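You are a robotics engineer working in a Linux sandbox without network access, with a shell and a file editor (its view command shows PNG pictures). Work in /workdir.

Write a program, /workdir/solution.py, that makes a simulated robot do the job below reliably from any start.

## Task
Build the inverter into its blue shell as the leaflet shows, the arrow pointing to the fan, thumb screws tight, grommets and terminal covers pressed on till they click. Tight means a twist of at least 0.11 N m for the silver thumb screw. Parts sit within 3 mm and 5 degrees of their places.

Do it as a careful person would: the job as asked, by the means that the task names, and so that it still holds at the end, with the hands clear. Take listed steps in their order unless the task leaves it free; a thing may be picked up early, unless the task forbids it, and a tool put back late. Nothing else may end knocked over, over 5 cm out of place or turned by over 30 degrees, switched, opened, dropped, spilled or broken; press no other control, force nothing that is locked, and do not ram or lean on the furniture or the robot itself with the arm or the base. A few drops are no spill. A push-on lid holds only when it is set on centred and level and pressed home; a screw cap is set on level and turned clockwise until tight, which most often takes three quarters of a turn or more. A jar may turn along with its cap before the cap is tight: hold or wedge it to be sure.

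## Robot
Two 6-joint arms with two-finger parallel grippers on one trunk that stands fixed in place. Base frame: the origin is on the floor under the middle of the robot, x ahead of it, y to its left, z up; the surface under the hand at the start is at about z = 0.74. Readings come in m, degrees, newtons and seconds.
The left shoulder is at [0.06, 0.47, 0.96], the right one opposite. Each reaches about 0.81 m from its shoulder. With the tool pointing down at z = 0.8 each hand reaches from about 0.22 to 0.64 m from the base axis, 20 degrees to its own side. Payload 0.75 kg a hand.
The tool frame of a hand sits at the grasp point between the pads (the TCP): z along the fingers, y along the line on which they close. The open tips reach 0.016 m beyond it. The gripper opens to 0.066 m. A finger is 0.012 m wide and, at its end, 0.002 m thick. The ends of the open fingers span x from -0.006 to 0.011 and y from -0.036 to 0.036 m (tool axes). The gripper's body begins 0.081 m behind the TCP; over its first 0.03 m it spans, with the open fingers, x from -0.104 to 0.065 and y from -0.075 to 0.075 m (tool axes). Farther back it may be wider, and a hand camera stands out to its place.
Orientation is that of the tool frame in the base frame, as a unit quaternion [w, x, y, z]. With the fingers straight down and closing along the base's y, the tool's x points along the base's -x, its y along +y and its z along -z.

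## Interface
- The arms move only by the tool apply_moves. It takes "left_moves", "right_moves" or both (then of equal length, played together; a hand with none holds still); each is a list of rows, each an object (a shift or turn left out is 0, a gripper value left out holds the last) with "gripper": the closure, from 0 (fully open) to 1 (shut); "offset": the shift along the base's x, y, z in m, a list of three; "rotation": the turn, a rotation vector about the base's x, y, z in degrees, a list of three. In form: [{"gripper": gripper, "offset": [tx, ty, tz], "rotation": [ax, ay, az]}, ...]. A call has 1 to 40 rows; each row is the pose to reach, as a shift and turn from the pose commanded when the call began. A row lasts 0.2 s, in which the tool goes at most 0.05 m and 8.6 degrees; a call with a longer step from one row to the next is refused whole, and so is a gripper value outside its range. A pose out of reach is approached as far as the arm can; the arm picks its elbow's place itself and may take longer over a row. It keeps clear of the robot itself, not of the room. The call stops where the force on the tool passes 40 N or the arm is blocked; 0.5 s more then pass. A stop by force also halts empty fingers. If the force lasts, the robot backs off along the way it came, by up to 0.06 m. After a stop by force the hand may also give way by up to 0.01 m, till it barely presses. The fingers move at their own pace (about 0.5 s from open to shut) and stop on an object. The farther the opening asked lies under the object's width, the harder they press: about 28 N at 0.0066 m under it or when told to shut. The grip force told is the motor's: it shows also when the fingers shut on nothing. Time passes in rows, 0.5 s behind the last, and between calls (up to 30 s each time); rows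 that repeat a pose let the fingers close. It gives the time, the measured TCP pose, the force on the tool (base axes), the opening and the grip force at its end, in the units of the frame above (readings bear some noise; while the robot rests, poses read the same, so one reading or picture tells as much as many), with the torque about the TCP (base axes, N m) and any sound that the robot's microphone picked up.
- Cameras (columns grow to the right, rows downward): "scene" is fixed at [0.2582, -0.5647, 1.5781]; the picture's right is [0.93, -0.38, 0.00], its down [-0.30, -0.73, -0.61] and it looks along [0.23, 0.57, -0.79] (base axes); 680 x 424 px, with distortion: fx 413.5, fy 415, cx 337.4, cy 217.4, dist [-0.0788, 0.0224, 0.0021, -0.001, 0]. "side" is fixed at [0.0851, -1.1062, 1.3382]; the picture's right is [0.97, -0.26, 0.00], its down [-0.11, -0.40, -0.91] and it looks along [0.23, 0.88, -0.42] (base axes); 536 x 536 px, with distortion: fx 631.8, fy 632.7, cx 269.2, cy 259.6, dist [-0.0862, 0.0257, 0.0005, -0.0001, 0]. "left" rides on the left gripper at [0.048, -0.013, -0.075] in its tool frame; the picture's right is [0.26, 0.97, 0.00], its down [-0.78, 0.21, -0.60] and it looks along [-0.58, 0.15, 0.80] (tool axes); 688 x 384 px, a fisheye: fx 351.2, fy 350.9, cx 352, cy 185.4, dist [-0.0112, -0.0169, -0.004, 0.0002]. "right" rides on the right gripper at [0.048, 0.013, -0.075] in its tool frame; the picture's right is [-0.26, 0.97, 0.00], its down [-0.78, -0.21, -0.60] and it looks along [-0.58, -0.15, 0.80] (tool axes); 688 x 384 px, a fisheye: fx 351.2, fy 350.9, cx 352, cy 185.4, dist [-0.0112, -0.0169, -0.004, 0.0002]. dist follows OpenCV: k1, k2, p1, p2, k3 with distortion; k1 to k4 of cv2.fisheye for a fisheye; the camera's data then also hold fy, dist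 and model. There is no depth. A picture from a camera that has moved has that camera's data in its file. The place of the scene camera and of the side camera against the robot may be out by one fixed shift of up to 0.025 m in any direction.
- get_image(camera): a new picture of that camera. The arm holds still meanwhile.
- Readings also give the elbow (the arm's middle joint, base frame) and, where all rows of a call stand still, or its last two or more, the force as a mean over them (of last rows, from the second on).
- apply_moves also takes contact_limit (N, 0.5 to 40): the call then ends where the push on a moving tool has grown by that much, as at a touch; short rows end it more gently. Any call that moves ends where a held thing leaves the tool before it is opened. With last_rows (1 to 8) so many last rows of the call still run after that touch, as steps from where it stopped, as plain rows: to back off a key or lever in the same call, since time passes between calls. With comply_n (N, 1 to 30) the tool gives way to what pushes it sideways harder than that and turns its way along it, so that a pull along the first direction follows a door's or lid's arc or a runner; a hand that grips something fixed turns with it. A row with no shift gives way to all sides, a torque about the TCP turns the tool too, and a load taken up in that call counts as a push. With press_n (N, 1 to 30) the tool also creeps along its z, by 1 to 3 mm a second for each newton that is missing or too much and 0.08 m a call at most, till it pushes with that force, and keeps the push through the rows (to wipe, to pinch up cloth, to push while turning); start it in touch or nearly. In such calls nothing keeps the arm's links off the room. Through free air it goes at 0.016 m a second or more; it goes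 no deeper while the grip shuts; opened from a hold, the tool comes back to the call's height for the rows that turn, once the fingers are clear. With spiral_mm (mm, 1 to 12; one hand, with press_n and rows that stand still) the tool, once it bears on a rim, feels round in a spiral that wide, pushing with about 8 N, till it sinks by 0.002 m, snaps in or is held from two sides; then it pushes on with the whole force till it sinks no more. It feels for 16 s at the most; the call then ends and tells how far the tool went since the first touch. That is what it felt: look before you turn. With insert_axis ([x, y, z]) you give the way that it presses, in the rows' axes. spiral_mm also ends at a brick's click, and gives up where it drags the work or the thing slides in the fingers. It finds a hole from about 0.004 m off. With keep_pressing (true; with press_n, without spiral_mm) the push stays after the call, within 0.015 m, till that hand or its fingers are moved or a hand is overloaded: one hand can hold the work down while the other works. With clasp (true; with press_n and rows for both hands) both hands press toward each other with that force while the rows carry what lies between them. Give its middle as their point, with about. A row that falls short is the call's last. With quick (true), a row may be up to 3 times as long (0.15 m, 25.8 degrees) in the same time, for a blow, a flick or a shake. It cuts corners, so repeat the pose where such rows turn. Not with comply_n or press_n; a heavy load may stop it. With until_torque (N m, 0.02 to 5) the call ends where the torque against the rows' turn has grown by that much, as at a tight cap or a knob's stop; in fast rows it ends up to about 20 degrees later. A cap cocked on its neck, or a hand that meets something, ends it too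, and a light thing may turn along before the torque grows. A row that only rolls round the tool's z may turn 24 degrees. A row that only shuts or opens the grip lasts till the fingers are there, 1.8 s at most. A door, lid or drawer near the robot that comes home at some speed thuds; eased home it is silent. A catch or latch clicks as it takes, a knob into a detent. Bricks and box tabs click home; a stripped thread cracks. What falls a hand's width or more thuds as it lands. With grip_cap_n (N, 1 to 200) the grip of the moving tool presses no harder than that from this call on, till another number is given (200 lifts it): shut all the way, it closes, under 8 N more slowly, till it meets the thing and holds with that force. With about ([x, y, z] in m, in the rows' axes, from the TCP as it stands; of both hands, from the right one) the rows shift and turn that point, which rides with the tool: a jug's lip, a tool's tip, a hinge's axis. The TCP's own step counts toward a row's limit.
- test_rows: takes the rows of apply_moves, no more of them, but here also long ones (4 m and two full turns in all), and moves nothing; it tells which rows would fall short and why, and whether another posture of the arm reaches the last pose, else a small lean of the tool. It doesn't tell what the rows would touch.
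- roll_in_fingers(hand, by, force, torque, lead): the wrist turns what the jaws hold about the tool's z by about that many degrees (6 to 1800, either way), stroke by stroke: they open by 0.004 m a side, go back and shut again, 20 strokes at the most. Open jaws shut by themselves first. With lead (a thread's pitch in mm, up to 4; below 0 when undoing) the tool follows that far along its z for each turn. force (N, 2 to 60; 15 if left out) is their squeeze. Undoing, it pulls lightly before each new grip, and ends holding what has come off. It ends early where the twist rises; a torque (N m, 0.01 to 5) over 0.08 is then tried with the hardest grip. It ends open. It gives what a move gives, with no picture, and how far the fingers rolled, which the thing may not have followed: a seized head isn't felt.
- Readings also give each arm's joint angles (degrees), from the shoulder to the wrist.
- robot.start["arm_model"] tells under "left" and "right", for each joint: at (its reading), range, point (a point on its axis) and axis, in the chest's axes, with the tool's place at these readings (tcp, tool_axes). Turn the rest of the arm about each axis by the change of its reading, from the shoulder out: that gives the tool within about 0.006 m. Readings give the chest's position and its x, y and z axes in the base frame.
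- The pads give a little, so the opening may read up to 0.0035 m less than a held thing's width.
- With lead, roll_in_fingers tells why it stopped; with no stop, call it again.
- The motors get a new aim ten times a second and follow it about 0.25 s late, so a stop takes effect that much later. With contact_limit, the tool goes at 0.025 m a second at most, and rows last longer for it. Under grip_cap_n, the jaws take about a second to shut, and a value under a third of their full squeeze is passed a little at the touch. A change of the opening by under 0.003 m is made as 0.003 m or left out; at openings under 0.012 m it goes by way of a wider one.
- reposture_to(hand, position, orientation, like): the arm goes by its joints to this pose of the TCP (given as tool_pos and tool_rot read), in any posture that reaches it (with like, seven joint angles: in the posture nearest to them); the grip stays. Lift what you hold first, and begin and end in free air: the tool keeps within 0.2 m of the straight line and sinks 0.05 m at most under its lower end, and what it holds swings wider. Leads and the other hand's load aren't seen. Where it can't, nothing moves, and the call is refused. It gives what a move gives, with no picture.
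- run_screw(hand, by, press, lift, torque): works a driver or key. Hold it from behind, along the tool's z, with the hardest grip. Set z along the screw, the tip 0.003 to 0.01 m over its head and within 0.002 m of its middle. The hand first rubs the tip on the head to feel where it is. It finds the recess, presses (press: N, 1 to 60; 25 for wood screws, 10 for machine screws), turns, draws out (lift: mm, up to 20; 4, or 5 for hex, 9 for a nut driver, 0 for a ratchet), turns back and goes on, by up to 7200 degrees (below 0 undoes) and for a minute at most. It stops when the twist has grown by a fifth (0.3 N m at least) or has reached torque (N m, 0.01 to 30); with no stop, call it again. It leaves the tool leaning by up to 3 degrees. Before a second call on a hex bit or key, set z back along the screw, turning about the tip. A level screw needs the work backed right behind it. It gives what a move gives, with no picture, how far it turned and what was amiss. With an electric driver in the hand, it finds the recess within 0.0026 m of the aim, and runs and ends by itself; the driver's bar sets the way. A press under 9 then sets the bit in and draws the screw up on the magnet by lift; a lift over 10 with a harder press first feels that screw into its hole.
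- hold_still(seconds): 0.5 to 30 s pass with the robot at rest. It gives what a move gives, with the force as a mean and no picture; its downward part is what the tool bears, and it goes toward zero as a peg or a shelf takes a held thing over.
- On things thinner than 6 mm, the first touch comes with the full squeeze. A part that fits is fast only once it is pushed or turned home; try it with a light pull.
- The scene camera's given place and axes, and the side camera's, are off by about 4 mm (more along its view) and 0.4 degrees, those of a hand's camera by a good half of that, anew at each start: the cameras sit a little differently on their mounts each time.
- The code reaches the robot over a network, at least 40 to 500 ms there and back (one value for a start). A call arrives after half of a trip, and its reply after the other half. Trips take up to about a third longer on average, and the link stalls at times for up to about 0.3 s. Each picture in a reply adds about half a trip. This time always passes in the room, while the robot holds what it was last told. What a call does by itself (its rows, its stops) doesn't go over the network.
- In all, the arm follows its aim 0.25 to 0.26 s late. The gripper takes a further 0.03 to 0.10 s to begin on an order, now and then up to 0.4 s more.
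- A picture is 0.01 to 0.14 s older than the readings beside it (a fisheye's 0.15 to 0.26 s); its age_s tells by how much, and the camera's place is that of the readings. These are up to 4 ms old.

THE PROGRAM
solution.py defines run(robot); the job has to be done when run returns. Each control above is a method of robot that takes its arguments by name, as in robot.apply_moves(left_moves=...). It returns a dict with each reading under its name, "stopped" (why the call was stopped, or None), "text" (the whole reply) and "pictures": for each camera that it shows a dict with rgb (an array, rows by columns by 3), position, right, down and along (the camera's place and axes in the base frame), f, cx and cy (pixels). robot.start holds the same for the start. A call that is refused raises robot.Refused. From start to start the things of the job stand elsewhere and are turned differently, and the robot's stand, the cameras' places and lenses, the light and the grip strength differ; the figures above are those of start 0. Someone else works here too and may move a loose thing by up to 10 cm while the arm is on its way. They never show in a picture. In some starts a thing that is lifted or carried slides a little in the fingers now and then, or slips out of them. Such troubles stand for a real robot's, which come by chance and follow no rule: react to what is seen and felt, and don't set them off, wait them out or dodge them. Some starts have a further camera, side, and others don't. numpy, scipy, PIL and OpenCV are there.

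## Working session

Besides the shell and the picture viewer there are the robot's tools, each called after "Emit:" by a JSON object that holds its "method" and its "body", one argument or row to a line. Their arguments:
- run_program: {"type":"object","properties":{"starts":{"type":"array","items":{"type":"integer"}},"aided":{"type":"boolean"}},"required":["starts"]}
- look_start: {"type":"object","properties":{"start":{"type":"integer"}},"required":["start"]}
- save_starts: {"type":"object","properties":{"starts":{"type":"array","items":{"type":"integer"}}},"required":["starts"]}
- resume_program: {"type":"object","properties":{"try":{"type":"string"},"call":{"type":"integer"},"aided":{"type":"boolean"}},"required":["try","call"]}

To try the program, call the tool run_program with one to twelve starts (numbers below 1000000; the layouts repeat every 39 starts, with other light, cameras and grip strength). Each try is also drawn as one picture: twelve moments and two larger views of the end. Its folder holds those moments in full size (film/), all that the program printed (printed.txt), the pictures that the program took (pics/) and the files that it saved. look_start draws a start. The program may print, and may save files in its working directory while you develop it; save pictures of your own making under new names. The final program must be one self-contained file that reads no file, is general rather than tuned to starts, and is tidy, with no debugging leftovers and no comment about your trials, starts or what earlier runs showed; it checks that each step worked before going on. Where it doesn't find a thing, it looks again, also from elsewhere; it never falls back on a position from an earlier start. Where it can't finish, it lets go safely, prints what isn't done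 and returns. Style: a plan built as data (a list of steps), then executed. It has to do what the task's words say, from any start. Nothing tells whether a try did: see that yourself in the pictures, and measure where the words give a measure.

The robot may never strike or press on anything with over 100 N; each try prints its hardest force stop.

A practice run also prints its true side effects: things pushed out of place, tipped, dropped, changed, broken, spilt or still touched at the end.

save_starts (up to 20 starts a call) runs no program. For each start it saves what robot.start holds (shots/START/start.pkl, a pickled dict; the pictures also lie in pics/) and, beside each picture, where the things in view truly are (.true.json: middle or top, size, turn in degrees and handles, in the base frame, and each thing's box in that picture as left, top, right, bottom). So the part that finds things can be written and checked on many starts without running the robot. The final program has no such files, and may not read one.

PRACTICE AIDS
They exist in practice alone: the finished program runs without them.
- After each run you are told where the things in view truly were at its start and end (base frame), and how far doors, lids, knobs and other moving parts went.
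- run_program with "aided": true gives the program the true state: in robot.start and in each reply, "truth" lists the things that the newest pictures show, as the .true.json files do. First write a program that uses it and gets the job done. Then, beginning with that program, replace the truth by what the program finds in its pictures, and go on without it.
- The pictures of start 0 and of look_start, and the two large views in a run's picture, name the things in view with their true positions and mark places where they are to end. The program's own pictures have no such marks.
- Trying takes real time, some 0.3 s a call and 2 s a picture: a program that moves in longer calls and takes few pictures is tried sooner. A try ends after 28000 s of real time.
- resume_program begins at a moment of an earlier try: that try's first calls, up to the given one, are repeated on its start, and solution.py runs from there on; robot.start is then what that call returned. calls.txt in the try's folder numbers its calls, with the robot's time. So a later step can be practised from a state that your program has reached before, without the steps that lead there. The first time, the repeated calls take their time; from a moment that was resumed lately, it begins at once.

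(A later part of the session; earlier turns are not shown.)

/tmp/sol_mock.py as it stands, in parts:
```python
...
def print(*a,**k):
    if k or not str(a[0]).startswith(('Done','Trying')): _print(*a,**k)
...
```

View /tmp/end063_0.png

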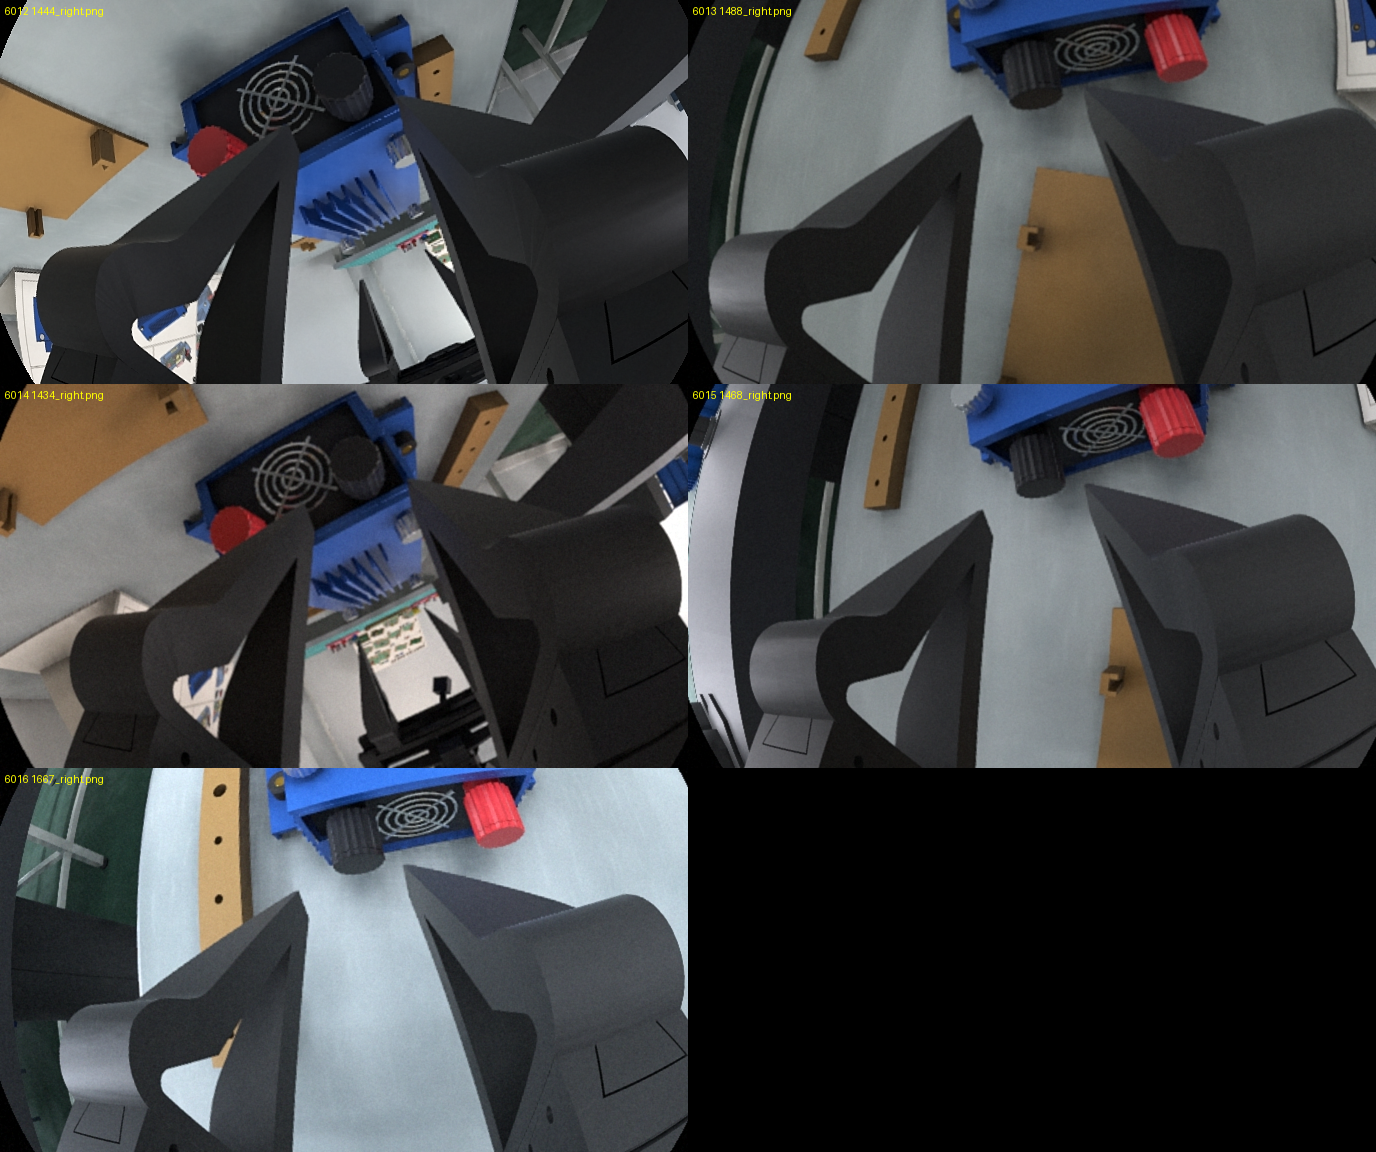

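View /tmp/end063_1.png

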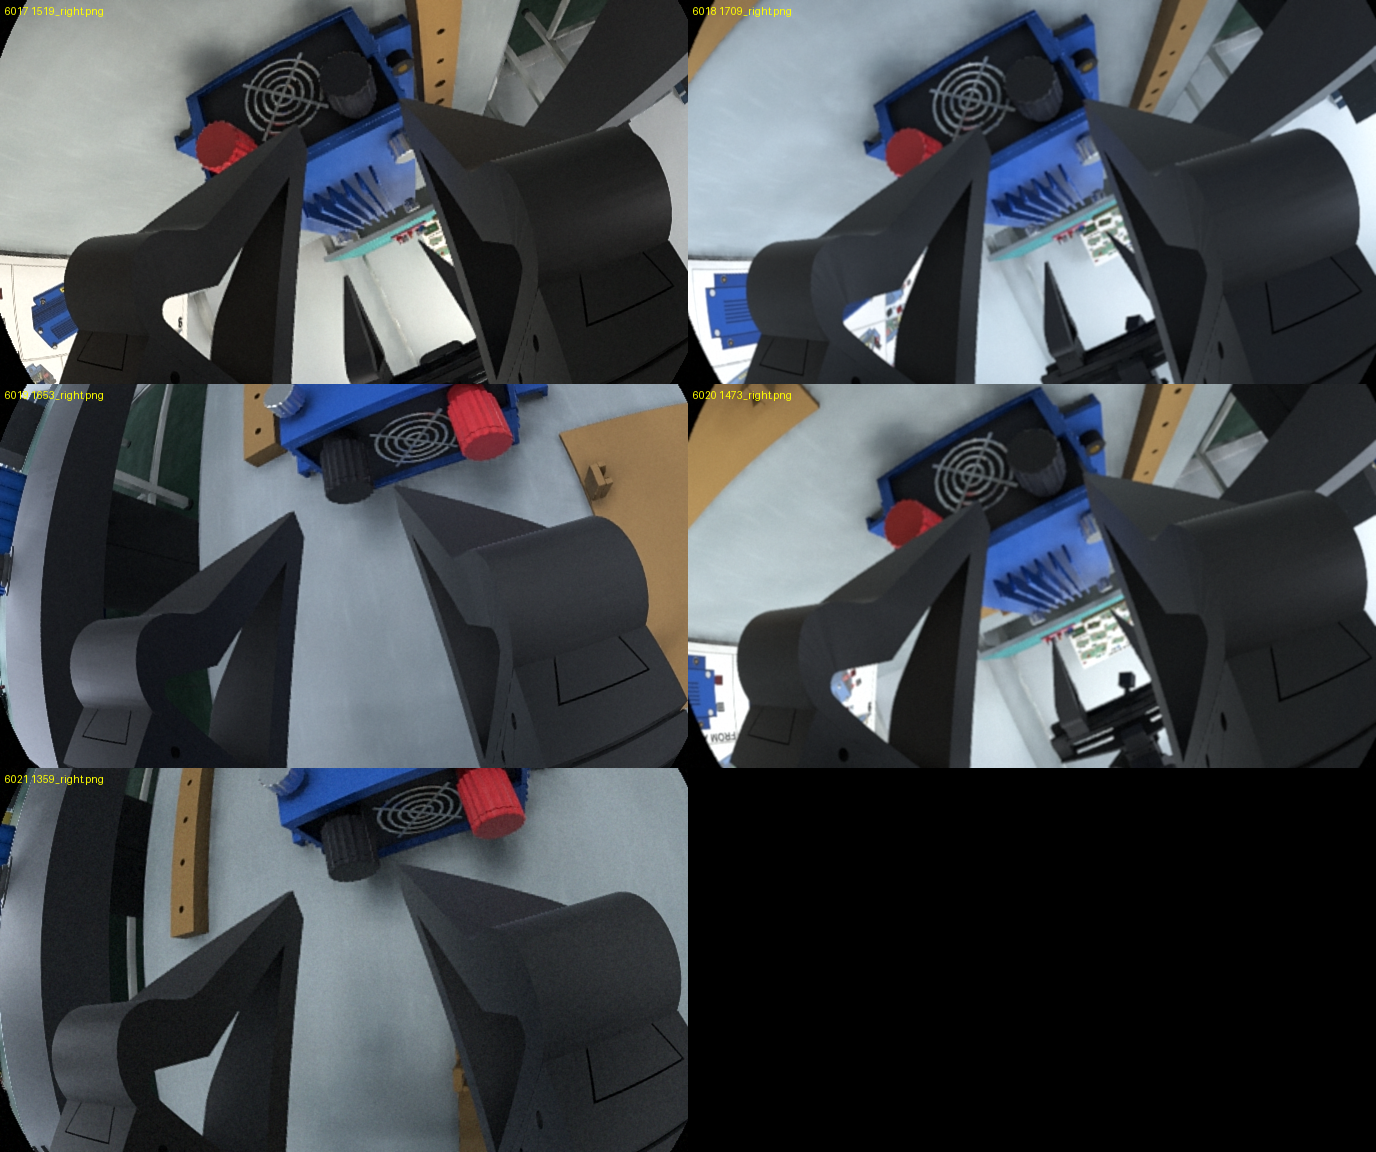

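```bash
cd /workdir && grep -n "def .*pad\|PAD" solution.py | head -30; ls runs/063_start6012/pics | head -5; ls runs | grep -c .; for r in 058 059 060 061; do ls runs | grep "^$r" | wc -l; done; ls runs/061_start6000
```

```text
633:def pad():
792:PAD = Kind("thermal pad", pad(),
1778:    holder = STRIP if kind.small else {LINER: STAND, PAD: STAND, FAN: RACK, OUTLET: RACK}.get(kind)
1812:    vague = thing.kind is PAD or len(rests) > len(kind.rests)
1815:    if thing.kind is PAD:  # with nothing to lean on, it lies flat
1899:    for kind in (PAD, RED_COVER, BLACK_COVER, GROMMET, SCREW):
1934:TOPPLING = {SCREW: resting(55, 11.3, 24), PAD: resting(45, 8.5, 24),  # for a hand that cannot lay them quite as they rest
2042:    tipped = (kind.small or kind is PAD) and (at_once or upset and kind is not SCREW)
2117:        if np.isinf(crowded) and site.host is None and site.rest and (self.kind is PAD or at[0, 3] < 0.28):
2118:            raised = shift(z=site.rest.rise * MM * (self.kind is PAD)) @ at
2385:    perched = thing.kind is PAD and thing.middle[2] > TABLE + 0.04
2401:    near = arm.settle(goal(0) @ TIPS, TIPS, (1.0, 1.0, 0.6 if grasp.width < 2 or thing.kind is PAD else 0.8, 1.5, 1.5, 1.5), tries=8) < 7
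2662:        return norm(self.off[:3] * (1, 1, 0.8)) < (0.0023 if self.thing.kind is PAD else 0.0028) and np.degrees(norm(self.off[3:])) < 4.5
2844:def lay_pad(berth):
3218:    Step("lay the thermal pad on the heat sink", PAD, [BOARD_SEAT @ shift(-0.022, 0.0298, 0.049)],
3223:         Entry((0.029, 0), 0.03, np.eye(4), (0.45, 0.35, 1.2, 1, 0.5, 0.25)), set_in, true_lid, hides=PAD, unsteady=20),
000_left.json
000_left.png
000_right.json
000_right.png
000_scene.json
226
12
12
12
12
calls.txt
film
film.png
pics
printed.txt
solution.py
```

```bash
cd /workdir && sed -n 2640,2668p solution.py && sed -n 2844,2885p solution.py && sed -n 633,640p solution.py && python - <<'E'
import glob,os,json
import numpy as np, cv2
for d in sorted(glob.glob('runs/063_start*')):
    fs=sorted(glob.glob(d+'/pics/*.png'),key=lambda f:int(os.path.basename(f).split('_')[0]))
    rows=[]
    for f in fs:
        if 'scene' in f or 'side' in f: continue
        im=cv2.imread(f); h=cv2.cvtColor(im,cv2.COLOR_BGR2HSV)
        pink=(((h[...,0]>160)|(h[...,0]<5))&(h[...,1]>50)&(h[...,1]<150)&(h[...,2]>110)).astype(np.uint8)
        pink=cv2.erode(pink,np.ones((5,5),np.uint8)).sum()
        yel=((h[...,0]>20)&(h[...,0]<35)&(h[...,1]>130)&(h[...,2]>100)).sum()
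        if pink>500 and yel>300: rows.append((os.path.basename(f)[:-4],int(pink)))
    print(d[-4:],rows[-12:])
E
```

```text
                view = cell.look_at(thing.middle, 0.14 + 0.8 * thing.shape.radius, thing, unlike=view)
        return thing in view.fits

    def confirm(self):
        if not self.seen():
            self.thing.lose()
            raise Trouble("the %s is not to be seen in its place" % self.thing.name)

    def seated(self):
        """Whether the part is in its seat. The liner or a small part that was given up for lost may have been found there again."""
        thing, self.lean = self.thing, np.eye(4)
        slack = (0.005, 0.005, 0.02) if thing.kind.small else (0.02, 0.008, 0.005) if thing.kind is LINER else None
        if slack and thing.rest and self.axis @ thing.pose[:3, 2] > 0.9 and norm(self.off[:3] / slack) < 1:
            thing.put(self.host, self.place, thing.leeway([1, 1, 4], [2, 2, 0]))
            thing.rest, thing.seat = None, self.site.seat
        return thing.seat is not None

    @property
    def home(self):
        """Whether the part is believed to sit in its place."""
        if self.thing.kind.small:
            return abs(self.off[2]) < (0.003 if self.thing.kind is SCREW else 0.0013)
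        return norm(self.off[:3] * (1, 1, 0.8)) < (0.0023 if self.thing.kind is PAD else 0.0028) and np.degrees(norm(self.off[3:])) < 4.5


def anchored(leg):
    """The leg with its place told in the frame of the site's host, so that it follows what is learnt of the host."""
    return leg._replace(place=inv(leg.site.host.pose) @ leg.place)

def lay_pad(berth):
    """Nothing guides the pad, so it is trued just over its place."""
    berth.insert()
    for allowed in (0.5, 0.7, 0.9):
        if norm(berth.off[:2]) > allowed * MM:
            berth.arm.settle(berth.goal(0.0007) @ berth.lead, berth.lead, (0.35, 0.35, 0.8, 2, 1.5, 1), tries=6)
            berth.look()
    berth.let_go()


def check_fit(berth):
    """A part that does not sit right counts as loose again."""
    berth.confirm()
    if not berth.home:
        berth.thing.seat = None
        raise Trouble("the %s does not sit right" % berth.thing.name)


def review(cell, thing):
    """Check once more on a part that lies loose in its seat."""
    thing.loosen(thing.leeway([3, 3, 0], [0, 0, 4]))
    thing.berth.arm = cell.look_at(thing.middle, 0.17, thing).arm
    check_fit(thing.berth)


def wipe(berth, along):
    """Push the liner to and fro with the shut fingertips, along one of its axes."""
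    cell, ways = berth.cell, LINER.pokes
    costs = reach_costs(cell, ways, berth.target) + [[arm is not berth.arm] for arm in cell.arms]
    costs += [crowding(way, shift(z=0.004) @ berth.target, cell.scenery([berth.thing])) for way in ways]
    side, k = np.unravel_index(costs.argmin(), costs.shape)
    arm = berth.arm = cell.arms[side]

    def touch(aside, height):
        return berth.target @ pose((aside * along + height * Z) * MM) @ ways[k].T

    cell.travel(arm, touch(0, 20), 0)
    cell.observe(arm, berth.thing)
    arm.glide(touch(0, 0), pace=0.006, free=False)
    path = [arm.reach(touch(aside, 0)) for aside in (0, *range(0, 14, 2), *range(14, -14, -2), -14, -12, -10)]
    arm.play(np.array(arm.aims_for(path)) + arm.yielding(-4 * Z, PINCH))
    berth.thing.loosen(berth.thing.play())
def pad():
    return Shape([box((-30, 30), (-10, 10), (-1.5, 1.5), "pink")], 1.5)


def grommet():
    """Origin in the middle of the head, the peg along -z. So it is with the screw and the covers."""
    return Shape([lathe((0, 0, 0), [(-4.3, 7.5), (4.3, 7.5)], "black"), lathe((0, 0, 0), [(-12.7, 3.6), (-4.3, 3.6)], "black", sides=12),
                  lathe((0, 0, 0), [(4.3, 3.05), (4.5, 3.05)], "brass", sides=16)], 1.0)
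6012 [('573_left', 6641), ('583_right', 653), ('586_right', 3422), ('588_right', 995), ('590_right', 953), ('598_right', 503), ('600_right', 584), ('616_right', 3296), ('626_right', 2999), ('629_left', 766), ('659_left', 3682), ('660_left', 4184)]
6013 [('665_left', 9393), ('669_left', 9319), ('674_left', 9390), ('678_left', 5498), ('693_right', 1169), ('704_right', 1144), ('721_right', 1154), ('723_right', 908), ('725_right', 804), ('740_right', 2378), ('742_right', 4246), ('743_right', 4236)]
6014 [('603_left', 5114), ('614_right', 1580), ('617_right', 1932), ('622_right', 2272), ('629_right', 3252), ('658_right', 1552), ('660_right', 2116), ('662_right', 2014), ('675_right', 2863), ('677_right', 4414), ('678_right', 4401), ('692_right', 1107)]
6015 [('684_right', 790), ('701_right', 1173), ('712_right', 1946), ('714_right', 2709), ('721_right', 2681), ('731_right', 1204), ('734_right', 1415), ('736_right', 1189), ('740_right', 2881), ('742_right', 4193), ('743_right', 4173), ('756_right', 3188)]
6016 [('759_right', 725), ('761_right', 734), ('763_right', 806), ('766_right', 829), ('774_right', 662), ('777_right', 1779), ('779_right', 733), ('785_right', 707), ('797_right', 820), ('823_right', 1185), ('859_left', 2251), ('860_left', 2213)]
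6017 [('708_right', 2356), ('710_right', 600), ('738_right', 1786), ('740_right', 601), ('751_left', 3024), ('753_left', 532), ('757_left', 706), ('767_left', 816), ('773_left', 708), ('777_left', 2842), ('779_left', 4391), ('780_left', 4381)]
6018 [('831_right', 9156), ('833_right', 10905), ('835_right', 10097), ('841_right', 10627), ('843_right', 10325), ('847_right', 9699), ('851_right', 6550), ('865_right', 769), ('880_right', 1525), ('891_right', 1790), ('896_right', 2545), ('909_right', 4043)]
6019 [('712_left', 7940), ('716_left', 933), ('722_right', 633), ('727_right', 983), ('729_right', 3134), ('731_right', 1111), ('736_right', 859), ('744_right', 684), ('827_left', 520), ('833_left', 563), ('840_left', 1830), ('841_left', 1783)]
6020 [('493_left', 1167), ('495_left', 1386), ('613_left', 8408), ('615_left', 8551), ('618_left', 8544), ('620_left', 8556), ('622_left', 8486), ('626_left', 4955), ('660_right', 754), ('687_right', 881), ('695_right', 4263), ('696_right', 3591)]
6021 [('558_left', 5088), ('565_left', 6200), ('570_left', 4084), ('575_left', 4297), ('587_right', 550), ('607_right', 919), ('621_right', 1709), ('623_right', 2194), ('627_right', 2168), ('639_right', 3077), ('641_right', 4244), ('642_right', 4185)]
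```

```bash
cd /workdir && python - <<'E'
import numpy as np, cv2
pick={6012:'660_left',6013:'743_right',6014:'678_right',6015:'743_right',6016:'860_left',6017:'780_left',6018:'909_right',6019:'841_left',6020:'696_right',6021:'642_right'}
M=np.zeros((4*300,3*450,3),np.uint8)
for i,(s,n) in enumerate(pick.items()):
    im=cv2.imread(f'runs/063_start{s}/pics/{n}.png'); h=cv2.cvtColor(im,cv2.COLOR_BGR2HSV)
    pink=(((h[...,0]>160)|(h[...,0]<5))&(h[...,1]>50)&(h[...,1]<150)&(h[...,2]>110)).astype(np.uint8)
    pink=cv2.erode(pink,np.ones((5,5),np.uint8))
    k,lab,st,c=cv2.connectedComponentsWithStats(pink); j=1+st[1:,4].argmax()
    crop=cv2.getRectSubPix(im,(270,180),tuple(map(float,c[j])))
    crop=cv2.resize(crop,(450,300),interpolation=cv2.INTER_CUBIC)
    cv2.putText(crop,f'{s} {n}',(4,16),0,0.5,(0,255,255),1)
    M[(i//3)*300:(i//3+1)*300,(i%3)*450:(i%3+1)*450]=crop
cv2.imwrite('/tmp/pads063.png',M)
E
```

```text
(no output)
```

View /tmp/pads063.png

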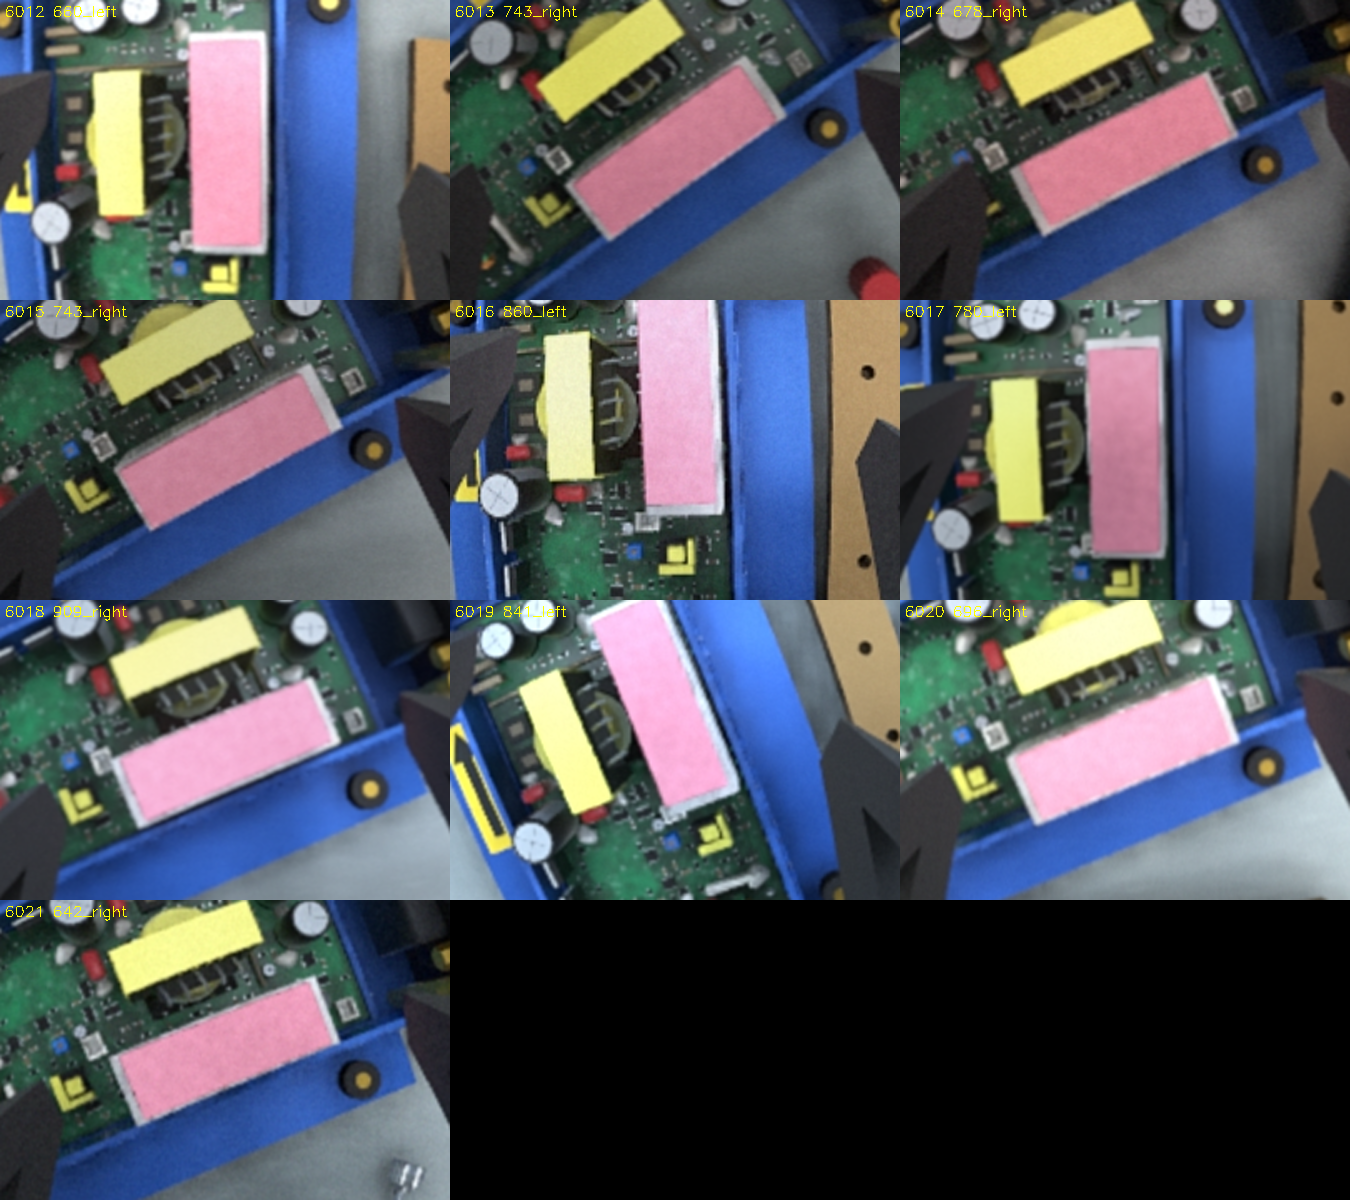

